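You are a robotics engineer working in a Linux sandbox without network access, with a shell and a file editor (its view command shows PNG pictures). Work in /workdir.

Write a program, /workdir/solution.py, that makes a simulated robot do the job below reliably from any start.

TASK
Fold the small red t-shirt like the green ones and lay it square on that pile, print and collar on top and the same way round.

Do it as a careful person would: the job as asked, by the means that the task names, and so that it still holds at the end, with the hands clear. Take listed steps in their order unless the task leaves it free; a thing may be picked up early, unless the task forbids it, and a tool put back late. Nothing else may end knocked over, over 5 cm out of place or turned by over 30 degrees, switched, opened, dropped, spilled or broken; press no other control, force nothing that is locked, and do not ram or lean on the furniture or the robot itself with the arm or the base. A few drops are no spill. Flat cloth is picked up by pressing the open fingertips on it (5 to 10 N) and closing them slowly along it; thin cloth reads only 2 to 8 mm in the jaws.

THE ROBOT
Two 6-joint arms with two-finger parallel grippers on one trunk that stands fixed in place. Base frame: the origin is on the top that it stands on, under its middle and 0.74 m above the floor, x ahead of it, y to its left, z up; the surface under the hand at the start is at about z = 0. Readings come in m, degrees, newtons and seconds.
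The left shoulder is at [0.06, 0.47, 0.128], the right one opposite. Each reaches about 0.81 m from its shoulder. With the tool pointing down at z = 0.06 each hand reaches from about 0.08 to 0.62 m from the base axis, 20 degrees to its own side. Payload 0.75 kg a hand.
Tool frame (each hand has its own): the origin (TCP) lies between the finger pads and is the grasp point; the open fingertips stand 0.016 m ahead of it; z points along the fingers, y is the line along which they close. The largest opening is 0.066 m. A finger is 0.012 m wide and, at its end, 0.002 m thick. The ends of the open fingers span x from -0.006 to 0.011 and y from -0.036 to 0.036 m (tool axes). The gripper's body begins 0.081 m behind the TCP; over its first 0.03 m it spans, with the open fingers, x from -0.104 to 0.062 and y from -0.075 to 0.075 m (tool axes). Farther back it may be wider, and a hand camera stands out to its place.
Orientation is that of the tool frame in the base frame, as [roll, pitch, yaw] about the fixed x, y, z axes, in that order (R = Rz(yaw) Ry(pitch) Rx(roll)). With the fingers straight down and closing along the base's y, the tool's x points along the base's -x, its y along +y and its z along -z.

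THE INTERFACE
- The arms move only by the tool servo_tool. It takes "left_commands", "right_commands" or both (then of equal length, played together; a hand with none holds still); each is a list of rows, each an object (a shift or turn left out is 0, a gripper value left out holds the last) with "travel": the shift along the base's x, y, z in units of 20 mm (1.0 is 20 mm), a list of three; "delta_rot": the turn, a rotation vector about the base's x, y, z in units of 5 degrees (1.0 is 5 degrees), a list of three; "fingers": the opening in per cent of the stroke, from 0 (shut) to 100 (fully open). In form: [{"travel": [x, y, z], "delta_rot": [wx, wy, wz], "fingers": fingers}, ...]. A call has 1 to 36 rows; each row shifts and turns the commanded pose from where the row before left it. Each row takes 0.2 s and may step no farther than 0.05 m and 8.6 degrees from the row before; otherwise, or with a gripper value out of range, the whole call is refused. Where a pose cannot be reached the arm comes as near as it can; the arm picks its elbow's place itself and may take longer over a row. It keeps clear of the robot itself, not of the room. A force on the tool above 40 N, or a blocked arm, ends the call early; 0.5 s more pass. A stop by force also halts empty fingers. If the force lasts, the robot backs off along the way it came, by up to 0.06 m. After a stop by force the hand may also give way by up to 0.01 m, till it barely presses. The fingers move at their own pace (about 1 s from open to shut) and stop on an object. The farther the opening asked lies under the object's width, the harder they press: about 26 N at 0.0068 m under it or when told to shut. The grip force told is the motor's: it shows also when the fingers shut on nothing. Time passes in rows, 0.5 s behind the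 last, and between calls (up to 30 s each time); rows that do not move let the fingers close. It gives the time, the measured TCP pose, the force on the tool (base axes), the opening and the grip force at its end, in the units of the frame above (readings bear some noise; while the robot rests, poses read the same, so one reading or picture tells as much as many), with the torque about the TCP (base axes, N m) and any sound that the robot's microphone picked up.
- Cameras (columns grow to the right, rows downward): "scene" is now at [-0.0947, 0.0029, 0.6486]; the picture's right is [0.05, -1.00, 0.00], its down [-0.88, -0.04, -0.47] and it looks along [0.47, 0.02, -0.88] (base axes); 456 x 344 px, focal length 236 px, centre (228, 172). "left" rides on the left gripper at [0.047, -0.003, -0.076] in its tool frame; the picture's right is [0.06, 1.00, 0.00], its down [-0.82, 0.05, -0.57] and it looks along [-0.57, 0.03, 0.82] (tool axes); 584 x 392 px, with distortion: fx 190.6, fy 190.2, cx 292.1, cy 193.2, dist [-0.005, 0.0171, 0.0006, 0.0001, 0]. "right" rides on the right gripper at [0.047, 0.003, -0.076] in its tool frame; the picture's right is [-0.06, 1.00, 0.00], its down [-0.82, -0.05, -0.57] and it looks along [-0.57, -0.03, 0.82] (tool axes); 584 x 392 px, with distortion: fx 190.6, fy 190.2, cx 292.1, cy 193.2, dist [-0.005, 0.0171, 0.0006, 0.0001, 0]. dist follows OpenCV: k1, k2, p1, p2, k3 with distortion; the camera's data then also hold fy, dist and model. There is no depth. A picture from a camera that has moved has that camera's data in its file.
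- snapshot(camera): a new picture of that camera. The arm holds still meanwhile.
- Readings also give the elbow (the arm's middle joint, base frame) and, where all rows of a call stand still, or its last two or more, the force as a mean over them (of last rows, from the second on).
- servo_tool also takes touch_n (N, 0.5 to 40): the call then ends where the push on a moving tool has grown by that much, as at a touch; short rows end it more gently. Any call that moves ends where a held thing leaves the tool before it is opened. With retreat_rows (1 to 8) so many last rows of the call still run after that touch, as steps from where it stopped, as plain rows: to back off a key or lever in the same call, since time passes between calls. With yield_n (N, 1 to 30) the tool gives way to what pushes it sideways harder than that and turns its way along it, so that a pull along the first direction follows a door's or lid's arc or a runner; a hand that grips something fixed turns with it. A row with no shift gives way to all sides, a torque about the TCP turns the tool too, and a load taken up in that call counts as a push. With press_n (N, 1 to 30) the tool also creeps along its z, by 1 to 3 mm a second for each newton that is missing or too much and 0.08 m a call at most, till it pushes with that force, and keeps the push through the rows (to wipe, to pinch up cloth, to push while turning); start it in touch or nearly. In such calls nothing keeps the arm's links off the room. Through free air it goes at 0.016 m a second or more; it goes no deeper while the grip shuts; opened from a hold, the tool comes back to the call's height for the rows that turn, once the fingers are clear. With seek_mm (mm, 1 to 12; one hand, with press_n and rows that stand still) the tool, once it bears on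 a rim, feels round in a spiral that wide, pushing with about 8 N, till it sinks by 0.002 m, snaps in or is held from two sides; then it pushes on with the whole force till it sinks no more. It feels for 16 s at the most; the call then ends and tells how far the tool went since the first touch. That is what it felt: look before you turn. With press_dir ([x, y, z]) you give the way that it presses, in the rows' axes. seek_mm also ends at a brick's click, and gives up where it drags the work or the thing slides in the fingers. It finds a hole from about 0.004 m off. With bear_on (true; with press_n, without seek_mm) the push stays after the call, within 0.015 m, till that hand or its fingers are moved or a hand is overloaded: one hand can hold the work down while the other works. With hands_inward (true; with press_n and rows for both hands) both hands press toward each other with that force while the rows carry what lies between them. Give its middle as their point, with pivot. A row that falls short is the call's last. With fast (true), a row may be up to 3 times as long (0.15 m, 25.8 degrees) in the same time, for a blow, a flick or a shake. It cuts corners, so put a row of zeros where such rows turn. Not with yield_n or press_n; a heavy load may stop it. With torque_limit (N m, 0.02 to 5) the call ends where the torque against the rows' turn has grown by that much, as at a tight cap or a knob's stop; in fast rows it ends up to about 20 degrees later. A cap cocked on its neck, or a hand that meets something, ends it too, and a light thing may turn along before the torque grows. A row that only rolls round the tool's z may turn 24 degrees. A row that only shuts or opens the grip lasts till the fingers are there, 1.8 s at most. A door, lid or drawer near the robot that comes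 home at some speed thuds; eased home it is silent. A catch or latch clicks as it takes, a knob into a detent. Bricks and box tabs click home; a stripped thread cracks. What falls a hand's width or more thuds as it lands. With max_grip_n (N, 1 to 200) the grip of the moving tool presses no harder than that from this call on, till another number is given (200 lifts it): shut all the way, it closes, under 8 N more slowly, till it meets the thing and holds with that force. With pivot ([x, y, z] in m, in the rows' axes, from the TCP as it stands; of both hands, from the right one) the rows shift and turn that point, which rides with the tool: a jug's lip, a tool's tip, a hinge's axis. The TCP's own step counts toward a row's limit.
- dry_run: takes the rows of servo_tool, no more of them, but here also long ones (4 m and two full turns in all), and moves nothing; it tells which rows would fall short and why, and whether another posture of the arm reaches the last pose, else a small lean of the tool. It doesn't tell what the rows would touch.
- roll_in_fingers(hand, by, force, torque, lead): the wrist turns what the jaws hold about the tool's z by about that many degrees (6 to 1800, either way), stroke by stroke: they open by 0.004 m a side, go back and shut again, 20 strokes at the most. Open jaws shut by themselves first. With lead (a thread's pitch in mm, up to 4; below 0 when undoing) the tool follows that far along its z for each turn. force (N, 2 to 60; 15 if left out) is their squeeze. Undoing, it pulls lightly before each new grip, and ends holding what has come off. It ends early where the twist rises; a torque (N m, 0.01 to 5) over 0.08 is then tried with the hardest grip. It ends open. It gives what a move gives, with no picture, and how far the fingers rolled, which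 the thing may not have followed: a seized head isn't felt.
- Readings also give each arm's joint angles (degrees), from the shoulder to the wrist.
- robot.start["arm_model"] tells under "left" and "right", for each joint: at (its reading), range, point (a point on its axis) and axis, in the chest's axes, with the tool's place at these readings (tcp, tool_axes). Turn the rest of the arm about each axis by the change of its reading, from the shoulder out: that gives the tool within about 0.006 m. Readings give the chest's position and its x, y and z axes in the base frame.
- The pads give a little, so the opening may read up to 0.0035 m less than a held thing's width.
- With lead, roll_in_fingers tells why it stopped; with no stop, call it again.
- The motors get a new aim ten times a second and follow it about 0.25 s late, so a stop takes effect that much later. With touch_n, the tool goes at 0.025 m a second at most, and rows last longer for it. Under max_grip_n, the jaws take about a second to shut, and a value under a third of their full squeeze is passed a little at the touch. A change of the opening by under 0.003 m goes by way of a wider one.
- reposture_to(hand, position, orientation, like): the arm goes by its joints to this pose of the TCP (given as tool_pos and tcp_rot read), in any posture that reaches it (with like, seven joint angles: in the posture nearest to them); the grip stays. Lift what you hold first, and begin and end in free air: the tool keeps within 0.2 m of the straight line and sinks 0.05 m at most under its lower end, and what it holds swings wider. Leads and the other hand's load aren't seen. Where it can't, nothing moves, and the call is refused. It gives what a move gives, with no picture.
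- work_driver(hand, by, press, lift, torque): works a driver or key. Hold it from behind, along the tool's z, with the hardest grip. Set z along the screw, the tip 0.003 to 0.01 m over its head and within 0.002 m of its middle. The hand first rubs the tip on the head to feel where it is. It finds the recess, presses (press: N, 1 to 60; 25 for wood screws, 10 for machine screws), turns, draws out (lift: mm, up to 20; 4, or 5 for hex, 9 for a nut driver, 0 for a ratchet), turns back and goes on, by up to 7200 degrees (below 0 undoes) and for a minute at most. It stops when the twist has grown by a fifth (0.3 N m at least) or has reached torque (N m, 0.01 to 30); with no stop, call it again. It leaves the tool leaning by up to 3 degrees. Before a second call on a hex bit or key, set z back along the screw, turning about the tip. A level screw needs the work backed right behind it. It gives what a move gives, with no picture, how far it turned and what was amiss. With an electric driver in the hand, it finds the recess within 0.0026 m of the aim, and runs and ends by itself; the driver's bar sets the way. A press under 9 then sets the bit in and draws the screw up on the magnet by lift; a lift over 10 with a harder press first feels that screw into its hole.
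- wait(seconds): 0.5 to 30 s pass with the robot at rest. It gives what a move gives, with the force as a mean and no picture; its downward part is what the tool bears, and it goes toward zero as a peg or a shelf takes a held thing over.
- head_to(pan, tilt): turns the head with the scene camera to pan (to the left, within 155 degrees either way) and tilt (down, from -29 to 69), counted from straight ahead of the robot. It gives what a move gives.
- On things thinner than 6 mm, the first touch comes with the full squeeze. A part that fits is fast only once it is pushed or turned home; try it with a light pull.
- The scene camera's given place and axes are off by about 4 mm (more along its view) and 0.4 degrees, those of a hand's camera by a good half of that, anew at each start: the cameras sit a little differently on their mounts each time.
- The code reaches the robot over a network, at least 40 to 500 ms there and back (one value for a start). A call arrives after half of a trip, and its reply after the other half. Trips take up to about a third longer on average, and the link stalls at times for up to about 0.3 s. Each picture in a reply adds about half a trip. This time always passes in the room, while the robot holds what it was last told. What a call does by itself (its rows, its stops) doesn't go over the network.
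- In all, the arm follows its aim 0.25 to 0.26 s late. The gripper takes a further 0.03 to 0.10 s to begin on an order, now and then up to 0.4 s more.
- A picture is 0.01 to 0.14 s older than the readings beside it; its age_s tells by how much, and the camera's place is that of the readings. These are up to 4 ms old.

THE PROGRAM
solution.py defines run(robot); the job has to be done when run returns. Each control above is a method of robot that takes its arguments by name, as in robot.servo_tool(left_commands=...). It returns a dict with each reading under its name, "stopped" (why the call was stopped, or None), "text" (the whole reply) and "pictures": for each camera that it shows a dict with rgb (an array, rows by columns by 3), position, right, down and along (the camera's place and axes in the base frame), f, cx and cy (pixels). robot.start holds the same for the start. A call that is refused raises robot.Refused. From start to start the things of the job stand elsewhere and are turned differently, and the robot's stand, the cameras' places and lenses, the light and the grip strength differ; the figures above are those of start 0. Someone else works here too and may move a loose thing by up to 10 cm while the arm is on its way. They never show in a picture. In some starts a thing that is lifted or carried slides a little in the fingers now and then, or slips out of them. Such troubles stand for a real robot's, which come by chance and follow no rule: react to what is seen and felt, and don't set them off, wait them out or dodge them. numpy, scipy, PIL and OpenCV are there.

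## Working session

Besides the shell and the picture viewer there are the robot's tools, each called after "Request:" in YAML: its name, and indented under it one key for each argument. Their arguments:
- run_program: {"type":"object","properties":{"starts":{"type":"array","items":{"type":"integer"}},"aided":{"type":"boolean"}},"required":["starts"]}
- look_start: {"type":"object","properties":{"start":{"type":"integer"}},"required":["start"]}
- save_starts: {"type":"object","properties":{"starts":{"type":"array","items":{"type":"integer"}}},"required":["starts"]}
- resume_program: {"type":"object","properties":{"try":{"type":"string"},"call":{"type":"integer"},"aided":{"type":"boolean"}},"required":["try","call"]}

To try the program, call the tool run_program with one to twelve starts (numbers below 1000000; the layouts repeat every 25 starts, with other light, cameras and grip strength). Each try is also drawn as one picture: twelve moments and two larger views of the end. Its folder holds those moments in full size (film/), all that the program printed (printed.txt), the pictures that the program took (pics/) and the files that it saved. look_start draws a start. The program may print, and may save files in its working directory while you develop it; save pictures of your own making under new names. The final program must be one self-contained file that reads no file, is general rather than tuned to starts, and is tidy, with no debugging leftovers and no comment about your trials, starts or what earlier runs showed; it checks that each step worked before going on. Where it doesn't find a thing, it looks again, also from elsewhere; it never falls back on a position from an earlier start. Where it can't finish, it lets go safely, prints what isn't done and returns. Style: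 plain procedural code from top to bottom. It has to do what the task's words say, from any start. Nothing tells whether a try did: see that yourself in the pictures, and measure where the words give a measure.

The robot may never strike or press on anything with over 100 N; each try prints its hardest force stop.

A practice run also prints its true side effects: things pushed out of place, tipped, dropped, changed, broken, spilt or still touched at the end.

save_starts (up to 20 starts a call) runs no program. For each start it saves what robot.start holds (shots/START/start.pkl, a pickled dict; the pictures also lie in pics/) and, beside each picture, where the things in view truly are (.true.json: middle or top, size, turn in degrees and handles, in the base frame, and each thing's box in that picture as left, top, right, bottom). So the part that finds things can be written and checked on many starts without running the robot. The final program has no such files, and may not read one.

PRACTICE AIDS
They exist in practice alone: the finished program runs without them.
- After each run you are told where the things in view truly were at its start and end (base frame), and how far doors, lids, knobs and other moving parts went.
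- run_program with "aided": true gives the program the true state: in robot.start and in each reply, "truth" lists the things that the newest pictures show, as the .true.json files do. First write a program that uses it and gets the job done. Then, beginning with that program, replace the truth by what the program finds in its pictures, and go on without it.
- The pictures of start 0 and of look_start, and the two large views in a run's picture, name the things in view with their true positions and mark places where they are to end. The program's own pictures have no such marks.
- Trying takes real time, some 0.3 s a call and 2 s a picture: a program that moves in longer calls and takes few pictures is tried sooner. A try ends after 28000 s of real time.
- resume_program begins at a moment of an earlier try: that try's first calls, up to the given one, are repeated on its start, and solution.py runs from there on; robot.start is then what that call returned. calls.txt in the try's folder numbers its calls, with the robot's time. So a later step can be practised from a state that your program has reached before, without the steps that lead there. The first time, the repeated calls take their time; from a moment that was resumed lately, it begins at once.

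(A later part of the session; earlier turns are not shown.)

```bash
cd /workdir && cat dev/fold.py
```

```text
# ---------------------------------------------------------------- handling the cloth

def bearing(vector):
    return np.arctan2(vector[1], vector[0])


def angle_between(first, second):
    return np.arctan2(np.cross(first, second)[2], first @ second)


def yawed(angle):
    return Rotation.from_rotvec(angle * UP)


def outward_of(hand, point):
    return unit(at_height(point - shoulder(hand), 0))


def steps(count):
    return np.linspace(0, 1, count + 1)[1:]


def travel(robot, goals, widths):
    """Take the hands through free air to poses over the cloth."""
    paths = {}
    for hand, (tip, turn) in goals.items():
        paths[hand] = route(hand, state[hand], (at_height(tip, max(tip[2], 0.13)), turn), widths[hand])
        paths[hand].append((tip, within_reach(hand, tip, turn), None))
    if not move(robot, paths):
        raise RuntimeError("the way to the shirt is blocked")


def softness(hand):
    """How far the hand gives way upward for each newton: the farther out, the softer the arm."""
    return np.sum(at_height(state[hand][0] - shoulder(hand), 0) ** 2) / 330


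def bear_down(robot, hands, force):
    """Command the hands lower till each presses with about this force."""
    for _ in range(12):
        missing = {hand: force - state["reading"][hand + "_contact_force"][2] for hand in hands}
        lower = {hand: [(state[hand][0] - np.clip(missing[hand] * softness(hand), 0.001, 0.005) * UP, state[hand][1], None)]
                 for hand in hands if missing[hand] > 0.25 * force}
        if not lower:
            return
        move(robot, lower)


def press(robot, goals, force):
    """Set the fingertips down on the cloth and press."""
    paths = {}
    for hand, (tip, turn) in goals.items():
        lowest = np.abs(turn.as_matrix()[2, :2]) @ (0.008, opening(hand) / 2 + 0.002)
        paths[hand] = [(tip + (lowest + gap) * UP, turn, None) for gap in (0.02, 0.001)]
    move(robot, paths, step=0.015)
    bear_down(robot, goals, force)


def slide(robot, spots, pivot, shift, width=0.008, force=6):
    """Slide and turn the shirt, with fingertips pressed on it at the given spots."""
    count = 2 + int((np.linalg.norm(shift[:2]) + 0.22 * abs(shift[2])) / 0.025)
    between = np.mean(list(spots.values()), axis=0)
    paths = {}
    for hand, spot in spots.items():
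        facing = bearing(outward_of(hand, pivot + at_height(shift, 0) / 2)) - shift[2] / 2
        paths[hand] = []
        for t in np.linspace(0, 1, count + 1):
            point = shifted(spot + 0.025 * min(1, 3 * t) * (spot - between), pivot, t * shift)
            turn = pointing_down(heading(facing + t * shift[2]))
            paths[hand].append((point, within_reach(hand, point + 0.02 * outward_of(hand, point), turn)))
    travel(robot, {hand: (path[0][0] + 0.035 * UP, path[0][1]) for hand, path in paths.items()}, dict.fromkeys(spots, width))
    press(robot, {hand: path[0] for hand, path in paths.items()}, force)
    for hand, path in paths.items():
        paths[hand] = [(at_height(point, state[hand][0][2]), turn, None) for point, turn in path[1:]]
    move(robot, paths, press_n=force - 1, press_dir=[0, 0, -1])
    log("SLID")
    move(robot, {hand: [(state[hand][0] + 0.06 * UP, state[hand][1], None)] for hand in spots}, step=0.025)


def room_around(picture):
    """A map of distances to whatever is neither bare table nor the red shirt."""
    r, g, b = cv2.split(cv2.GaussianBlur(picture["rgb"].astype(np.float32), (0, 0), 0.8))
    free = from_above(picture, np.minimum(r - 1.15 * b, r - g), 0)
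    free = cv2.morphologyEx(free, cv2.MORPH_CLOSE, np.ones((9, 9)))
    return {"distance": CELL * cv2.distanceTransform(free, cv2.DIST_L2, 5)}


def sideways_shift(shirt):
    """The slide that lays the spread shirt across the table where there is room, so that each arm has one end."""
    room = room_around(state["scene"])
    best = None
    for side in (1, -1):
        for offset in np.arange(0.0, 0.125, 0.01):
            shift = at_height(np.array([0.34, side * offset, 0]) - shirt["middle"], angle_between(shirt["along"], heading(side * 1.62)))
            gap = min(distance_to(room, shifted(shirt["outline"], shirt["middle"], part)).min()
                      for part in (0.4 * shift, 0.7 * shift, shift, shift - [0.075, 0, 0]))
            cost = -10 * min(gap, 0.03) + 0.3 * np.linalg.norm(shift[:2]) + 0.05 * abs(shift[2]) + abs(offset - 0.05)
            if best is None or cost < best[0]:
                best = (cost, side, shift, gap)
    log("sideways", best[1], best[2].round(3), round(best[3], 3))
    return best[1:3]


def facing_at(hand, point, out):
    """Of the two ways to close the fingers along `out`, the one that suits the wrist."""
    return np.cross(UP, out) * np.sign(np.cross(UP, out) @ outward_of(hand, point + 0.15 * out))


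def pinch(robot, patch, grips, depth, spread, tilt, locate=hand_error, hover=0.07):
    """Pinch up the shirt's edge at each hand's place. Gives the hands' errors, or None if it did not work."""
    goals, widths, errors = {}, {}, {}
    for hand, (edge, out) in grips.items():
        facing = facing_at(hand, edge, out)
        rim = [(edge_along(patch, edge - 0.06 * out + aside * facing, out) - edge) @ out for aside in (-0.007, 0, 0.006)]
        widths[hand] = min(0.06, 2 * (np.ptp(rim) + depth + 0.007))
        tip = edge + (max(rim) + 0.007 - widths[hand] / 2) * out
        turn = leaned(leaned(pointing_down(facing), facing, spread), -out, tilt[0])
        goals[hand] = (tip, within_reach(hand, tip, turn, facing))
    travel(robot, {hand: (tip - hover * turn.apply(UP), turn) for hand, (tip, turn) in goals.items()}, widths)
    for hand, (tip, turn) in goals.items():
        found = locate(robot, hand, patch, grips[hand][0])
        if found is None:
            return None
        errors[hand] = at_height(found[0], 0)
        goals[hand] = (tip - errors[hand], within_reach(hand, tip - errors[hand], found[1].inv() * turn, facing_at(hand, *grips[hand])))
    press(robot, goals, P["force"])
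    for hand in grips:
        if spread or len(grips) == 1: take_picture(robot, hand)
    closed = 0
    for _ in range(3):
        paths = {hand: [] for hand in grips}
        for hand, (_, out) in grips.items():
            sink = widths[hand] / 2 * np.radians(tilt[0] - 2)
            for t in steps(8)[int(8 * closed):]:
                turn = leaned(goals[hand][1], out, (tilt[0] - tilt[1]) * min(1, 1.6 * t))
                paths[hand].append((state[hand][0] - sink * ((1 - closed) ** 2 - (1 - t) ** 2) * UP, turn, (1 - t) * widths[hand]))
        if move(robot, paths, rest=2):
            break
        closed = np.clip(min(1 - opening(hand) / widths[hand] for hand in grips), 0, 0.9)
        bear_down(robot, grips, P["force"])
    for hand in grips:
        if spread or len(grips) == 1: take_picture(robot, hand)
    for hand in grips:
        errors[hand][2] = 0.001 - measured(hand)[0][2]
    log("PINCH", [round(opening(hand) * 1000, 1) for hand in grips], "of", [int(widths[hand] * 1000) for hand in grips])
    if min(opening(hand) for hand in grips) < 0.0016:
        move(robot, {hand: [(state[hand][0] + rise * UP, state[hand][1], part * widths[hand]) for rise, part in ((0.004, 0.3), (0.008, 0.7), (0.02, 1), (0.05, 1))] for hand in grips})
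        return None
    return errors


def let_go(robot, hands, width=0.03):
    """Open about the lower finger, then draw the fingers out along themselves."""
    paths = {}
    for hand in hands:
        tip, turn = state[hand]
        raised = tip + abs(turn.apply([0, 1, 0])[2]) * width / 2 * UP
        paths[hand] = [(tip + t * (raised - tip), turn, t * width) for t in (0.4, 0.8, 1, 1)]
        for back in (0.015, 0.035, 0.06):
            point = raised - back * turn.apply(UP)
            paths[hand].append((point, within_reach(hand, point, turn), None))
    move(robot, paths)


def fold_over(robot, patch, grips, errors, crease, out, height, rise, spread, lay, drift):
    """Carry the pinched edge in an arc over the crease, set it down and let go."""
    shift = track(take_picture(robot, "scene"), patch, crease, out, at_height(0.005 * out, 0))
    crease, out = shifted(crease, crease, shift), yawed(shift[2]).apply(out)
    paths = {}
    for hand, error in errors.items():
        tip, turn = measured(hand)[0] + error, state[hand][1]
        radius = (tip - crease) @ out
        log("radius", round(radius, 3))
        foot = at_height(tip - radius * out, 0) - error
        facing = facing_at(hand, tip, out)
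        slant = angle_between(grips[hand][1], out)
        excess = np.degrees(np.arcsin((yawed(slant) * turn).apply(UP) @ facing)) - spread - 4
        paths[hand] = []
        for t in steps(14):
            point = foot + radius * np.cos(t * np.pi) * out + min(1, 1.5 * t) * drift.get(hand, 0)
            point[2] += np.hypot(height * min(1, 2 * t), rise * radius * np.sin(t * np.pi))
            pose = leaned(leaned(yawed(t * slant) * turn, facing, -t * excess), out, t * lay)
            paths[hand].append((point, within_reach(hand, point, pose), None))
    held = move(robot, paths)
    log("HELD", held, [round(opening(hand) * 1000, 1) for hand in paths])
    if spread: take_picture(robot, "scene")
    if not held:
        done = min(np.argmin([np.linalg.norm(goal[0] - state[hand][0]) for goal in path]) for hand, path in paths.items())
        move(robot, {hand: path[done:] if done > 8 else path[done::-1] for hand, path in paths.items()})
    let_go(robot, grips)


def follow(robot, shirt, out):
    """Look again, and bring the shirt's axes up to date from the side that lies opposite `out`."""
    patch = find_shirt(robot, 0.003)
    guess = sum(((patch["outline"] @ axis).min() - (shirt["outline"] @ axis).min()) * axis for axis in (out, shirt["along"]))
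    pivot = shirt["hem"] + shirt["length"] / 2 * shirt["along"] + 0.07 * out
    shift = track(state["scene"], shirt, pivot, out, guess)
    return {**shirt, **patch, "hem": shifted(shirt["hem"], pivot, shift),
            "along": yawed(shift[2]).apply(shirt["along"]), "across": yawed(shift[2]).apply(shirt["across"])}


def lay_sideways(robot):
    """Turn the spread shirt so that one hand has its collar end and the other its hem."""
    for _ in range(5):
        shirt = spread_shirt(find_shirt(robot, 0.002))
        side, shift = sideways_shift(shirt)
        if abs(shift[0]) < 0.025 and abs(shift[1]) < 0.04 and abs(shift[2]) < 0.14:
            brief("flat", shirt)
            return shirt
        along, out = shirt["along"], side * shirt["across"]
        spots = {HAND[side]: shirt["hem"] + 0.35 * along + 0.125 * out, HAND[-side]: shirt["hem"] + 0.045 * along - 0.125 * out}
        slide(robot, spots, shirt["middle"], shift)
    raise RuntimeError("the shirt does not slide into place")


def fold_side(robot, shirt, side, width, place):
    """Fold one side in, with one hand at the cuff and the other at the hem's corner."""
    collar_side = 1 if shirt["along"][1] > 0 else -1
    biases = [0, 3, -2, 5, 1]
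    for _ in range(9):
        hem, along, out = shirt["hem"], shirt["along"], side * shirt["across"]
        middle = hem + shirt["length"] / 2 * along
        sleeve = shirt["outline"][(shirt["outline"] - middle) @ along > 0] - hem
        cuff = np.mean(sleeve[sleeve @ out > (sleeve @ out).max() - 0.006] @ along)
        edges = {HAND[collar_side]: edge_along(shirt, hem + (cuff - 0.005) * along, out),
                 HAND[-collar_side]: edge_along(shirt, hem + 0.025 * along, out)}
        log("SIDE", [int(1000 * (edge - hem) @ out) for edge in edges.values()], middle.round(3), round(np.degrees(bearing(along)), 1))
        grips = {hand: (edge, out) for hand, edge in edges.items() if (edge - hem) @ out > width / 2 + 0.025}
        if not grips:
            return shirt
        if np.linalg.norm((place - middle) * [1, 0.5, 0]) > 0.03:
            spots = {HAND[end * collar_side]: middle + (0.16 * end - 0.015) * along for end in (1, -1)}
            slide(robot, spots, middle, place - middle)
        elif biases:
            errors = pinch(robot, shirt, grips, 0.012, 0, np.add((7, 2.5), biases.pop(0)))
            if errors:
                fold_over(robot, shirt, grips, errors, middle + width / 2 * out, out, 0.016, 0.7, 0, 38, {})
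        shirt = follow(robot, shirt, out)
    raise RuntimeError("a side of the shirt could not be folded in")


def fold_end(robot, along, length):
    """Turn the collar toward the robot, and fold it over onto the hem."""
    biases = [0, 3, -2, 5, 1]
    for _ in range(9):
        patch = find_shirt(robot, 0.005)
        strip = rectangle(patch, along)
        brief("strip", strip)
        middle, along = strip["middle"], strip["along"]
        if strip["length"] < 1.3 * length:
            return
        shift = at_height(np.array([0.365, 0.0, 0]) - middle, angle_between(along, heading(np.pi)))
        if abs(shift[0]) > 0.025 or abs(shift[1]) > 0.035 or abs(shift[2]) > 0.14:
            collar_side = 1 if along[1] > 0 else -1
            slide(robot, {HAND[end * collar_side]: middle + end * (strip["length"] / 2 - 0.04) * along for end in (1, -1)}, middle, shift)
            along = heading(np.pi)
        elif biases:
            left = -strip["across"]
            chest = middle + (strip["length"] / 2 - 0.06) * along
            grips = {hand: (edge_along(patch, edge_along(patch, chest, side * left) - 0.027 * side * left, along),
                            yawed(-side * P["yaw"]).apply(along)) for hand, side in SIDE.items()}
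            apart = (grips["left"][0] - grips["right"][0]) @ left - 0.04 * np.sin(P["yaw"])
            spread = np.clip(21 + 220 * (0.134 - apart), 18, 28)
            errors = pinch(robot, patch, grips, P["depth"], spread, np.add(P["endtilt"], biases.pop(0)))
            if errors:
                crease = middle + (strip["length"] / 2 - length - 0.027) * along
                drift = {hand: (0.004 * side - 0.007) * left for hand, side in SIDE.items()}
                fold_over(robot, patch, grips, errors, crease, along, 0.026, P["rise"], spread, P["lay"], drift)
    raise RuntimeError("the shirt could not be folded in half")


def folded_shirt(picture, roughly, base):
    """The rectangle of the folded red shirt, taken to lie on a surface of the given height."""
    pack = footprint(picture, redness(picture["rgb"]), base + 0.004, base + 0.016)
    return pack and dict(pack, **rectangle(pack, roughly), base=base)


def find_pack(robot, roughly, base):
    return search(robot, "the red shirt", lambda picture: folded_shirt(picture, roughly, base))


def find_pile(robot):
    return search(robot, "the green pile", lambda picture: green_pile(picture, 0.042))


def leading_corner(pack):
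    """The corner at the left end of the fold, and the direction from the middle to it."""
    out = unit(pack["width"] * pack["across"] - pack["length"] * pack["along"])
    return edge_along(pack, pack["middle"], out), out


def tow(robot, pack, pile):
    """Pinch a corner of the folded shirt and draw it diagonally onto the pile."""
    corner, out = leading_corner(pack)
    errors = pinch(robot, pack, {"left": (corner, out)}, P["packdepth"], 0, (15, 7), corner_error, 0.04)
    if errors is None:
        return
    error = errors["left"] + pack["base"] * UP
    grip = at_height(measured("left")[0] + error, 0)
    twist = yawed(angle_between(pack["along"], pile["along"]))
    end = pile["middle"] + twist.apply(grip - pack["middle"])
    ahead = yawed(np.radians(143.5)).apply(pile["along"])
    length = np.clip(np.linalg.norm(end - grip), 0.01, 0.27)
    entry = end - length * ahead
    log("held", (grip - pack["middle"]) @ pack["along"], (grip - pack["middle"]) @ pack["across"])
    upright = yawed(angle_between(out, ahead)) * pointing_down(facing_at("left", corner, out))

    def draw(points):
        path = []
        for point in points:
            rest = min(1, np.linalg.norm(end - point) / 0.27)
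            tip = at_height(point, pile["top"] + 0.013 + P["high"] * min(1, rest / P["hold"])) - error
            path.append((tip, within_reach("left", tip, leaned(upright, -ahead, 10 * (1 - rest))), None))
        return move(robot, {"left": path}, step=0.025)

    going = draw([(grip + entry) / 2, entry])
    if going and not pack["base"]:
        now = green_pile(take_picture(robot, "scene"), pile["top"])
        log("pile now", now and (now["middle"] - pile["middle"]).round(3))
    if going and length > 0.06:
        for part in np.array_split(np.linspace(entry, end - 0.035 * ahead, 13)[1:], 4):
            going = going and draw(part)
            take_picture(robot, "scene")
    for part in (0.7, 1):
        seen = going and folded_shirt(take_picture(robot, "scene"), pile["along"], pile["top"])
        if seen:
            here = at_height(state["left"][0] + error, 0)
            gap = pile["middle"] - 0.004 * pile["across"] - seen["middle"]
            aside = np.cross(UP, ahead)
            skew = angle_between(seen["along"], pile["along"])
            log("gap", round(gap @ ahead, 3), round(gap @ aside, 3), round(np.degrees(skew), 1))
            end = here + np.clip(gap @ ahead, 0, 0.07) * ahead + np.clip(gap @ aside + 0.058 * skew, -0.015, 0.015) * aside
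            going = draw([here + part * (end - here)])
    if not going and opening("left") > 0.001:
        log("tow stopped")
    let_go(robot, ["left"], 0.035)


def staging(pile):
    """Where the folded shirt waits on the table, off the pile's far right corner, and which way it points."""
    for swing in np.arange(0, -1, -0.02):
        place = pile["middle"] + yawed(swing).apply(0.265 * pile["along"] - 0.22 * pile["across"])
        if place[0] < 0.6:
            break
    return place, yawed(swing).apply(pile["along"])


def stack(robot):
    """Bring the folded shirt onto the pile and square it up."""
    along = heading(0)
    pile = find_pile(robot)
    nudges = 2
    for _ in range(10):
        pack = find_pack(robot, along, pile["top"])
        if np.linalg.norm(pack["middle"] - pile["middle"]) > 0.24:
            pack, pile = find_pack(robot, along, 0), find_pile(robot)
            brief("pack", pack); brief("pile", pile)
            place, along = staging(pile)
            shift = at_height(place - pack["middle"], angle_between(pack["along"], along))
            if np.linalg.norm(shift[:2]) > 0.025 or abs(shift[2]) > 0.15:
                slide(robot, {"left": pack["middle"] + 0.006 * UP}, pack["middle"], shift, 0.066, 8)
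            else:
                tow(robot, pack, pile)
                along = pile["along"]
            continue
        brief("end", pack)
        shift = at_height(pile["middle"] - 0.004 * pile["across"] - pack["middle"], angle_between(pack["along"], pile["along"]))
        off = max(abs(shift @ pile[axis]) for axis in ("along", "across")) + 0.08 * abs(shift[2])
        log("off", shift.round(3), round(off, 3))
        if off < 0.02 or not nudges:
            inspect(robot, pack)
            return
        if shift @ leading_corner(pack)[1] > 0.03:
            tow(robot, pack, pile)
        else:
            nudges -= 1
            slide(robot, {"left": pack["middle"] + 0.052 * UP}, pack["middle"], shift * [1, 1, 1.5] + at_height(0.012 * unit(shift[:2]), 0), 0.066, 5)
    raise RuntimeError("the folded shirt could not be laid on the pile")


def run(robot):
    state["reading"] = robot.start
    state["shoulder"] = {hand: np.add(robot.start["chest position"], robot.start["arm_model"][hand]["point"][1])
                         for hand in SIDE}
    for hand in SIDE:
        state[hand] = measured(hand)
    variant(robot)
    park(robot)
    if robot.start["clock"] < 1: fold(robot)
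    stack(robot)


def fold(robot):
    pile = find_pile(robot)
    brief("pile", pile)
    shirt = lay_sideways(robot)
    near = -1 if shirt["across"][0] > 0 else 1
    aside = (shirt["hem"] + shirt["length"] / 2 * shirt["along"])[1]
    shirt = fold_side(robot, shirt, near, pile["width"] + 0.009, np.array([0.34, aside, 0]))
    shirt = fold_side(robot, shirt, -near, pile["width"] + 0.009, np.array([0.27, aside, 0]))
    fold_end(robot, shirt["along"], pile["length"])
```

```bash
cd /workdir && cat dev/var.py dev/dbg.py build.sh
```

```text
P={}
def variant(robot):
    k=int(os.getcwd().split('start')[-1])%25
    P.update(force=9,packdepth=0.011,lay=20,depth=0.014,endtilt=(8,3.5),yaw=[0,0.35][k%2],rise=[0.48,0.54,0.6][k%3])
    P.update([dict(high=0.045,hold=0.5),dict(high=0.07,hold=0.6),dict(high=0.10,hold=0.8),dict(high=0.08,hold=1)][k//3%4])
    log('variant',k,P)
def brief(n,d):
    log(n.upper(),d['middle'][:2].round(3),'ang %.1f'%np.degrees(bearing(d['along'])),{k:round(float(v),3) for k,v in d.items() if np.ndim(v)==0 and k not in('height','top')})
def inspect(robot,pack):
    c=pack['middle']; f=pack['along']
    tip=at_height(c,pack['height']+0.12)+0.13*f
    goal=(tip,within_reach('left',tip,leaned(pointing_down(f),f,15)))
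    move(robot,{'left':route('left',state['left'],goal,0.066)}); take_picture(robot,'left')
    park(robot)


# ---- development only
import os, time, pickle
_log=open('log.txt','w'); _t0=time.time(); _n=[0]; _rec=[]
def log(*a):
    print(*a,file=_log,flush=True)
class _Spy:
    def __init__(s,r): s._r=r; s.start=r.start; s.Refused=r.Refused
    def __getattr__(s,n):
        f=getattr(s._r,n)
        def g(**k):
            r=f(**k); _n[0]+=1
            ex=[l for l in r['text'].split('\n') if not l.startswith(('left','right','chest','head','clock','taken','stops so'))]
            m='#%d %s t=%s real=%d'%(_n[0],n,r.get('clock'),time.time()-_t0)
            if n=='snapshot':
                m+=' '+k['camera']; _rec.append((_n[0],k['camera'],r['pictures'][k['camera']],{a:b for a,b in state['reading'].items() if a!='pictures'},r.get('truth')))
            for h in SIDE:
                if h+'_commands' in k or k.get('hand')==h:
                    R=Rotation.from_euler('xyz',r[h+'_tcp_rot'],degrees=True); tip=np.array(r[h+'_tool_pos'])+TIP*R.apply(UP)
                    m+=' | %s n=%d tip %s lag %s F %s w %.1f'%(h[0],len(k.get(h+'_commands',[])),np.round(tip*1000).astype(int),np.round((tip-state[h][0])*1000).astype(int),r[h+'_contact_force'],r[h+'_width']*1000)
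            log(m,*ex)
            return r
        return g
_run=run
def run(robot):
    log(os.getcwd())
    try: _run(_Spy(robot))
    except Exception:
        import traceback; log(traceback.format_exc()); print(traceback.format_exc()[-300:])
    finally: pickle.dump(_rec,open('rec.pkl','wb'))
cat dev/base.py dev/fold.py dev/var.py dev/dbg.py > solution.py; python3 -m py_compile solution.py && echo built; date
```

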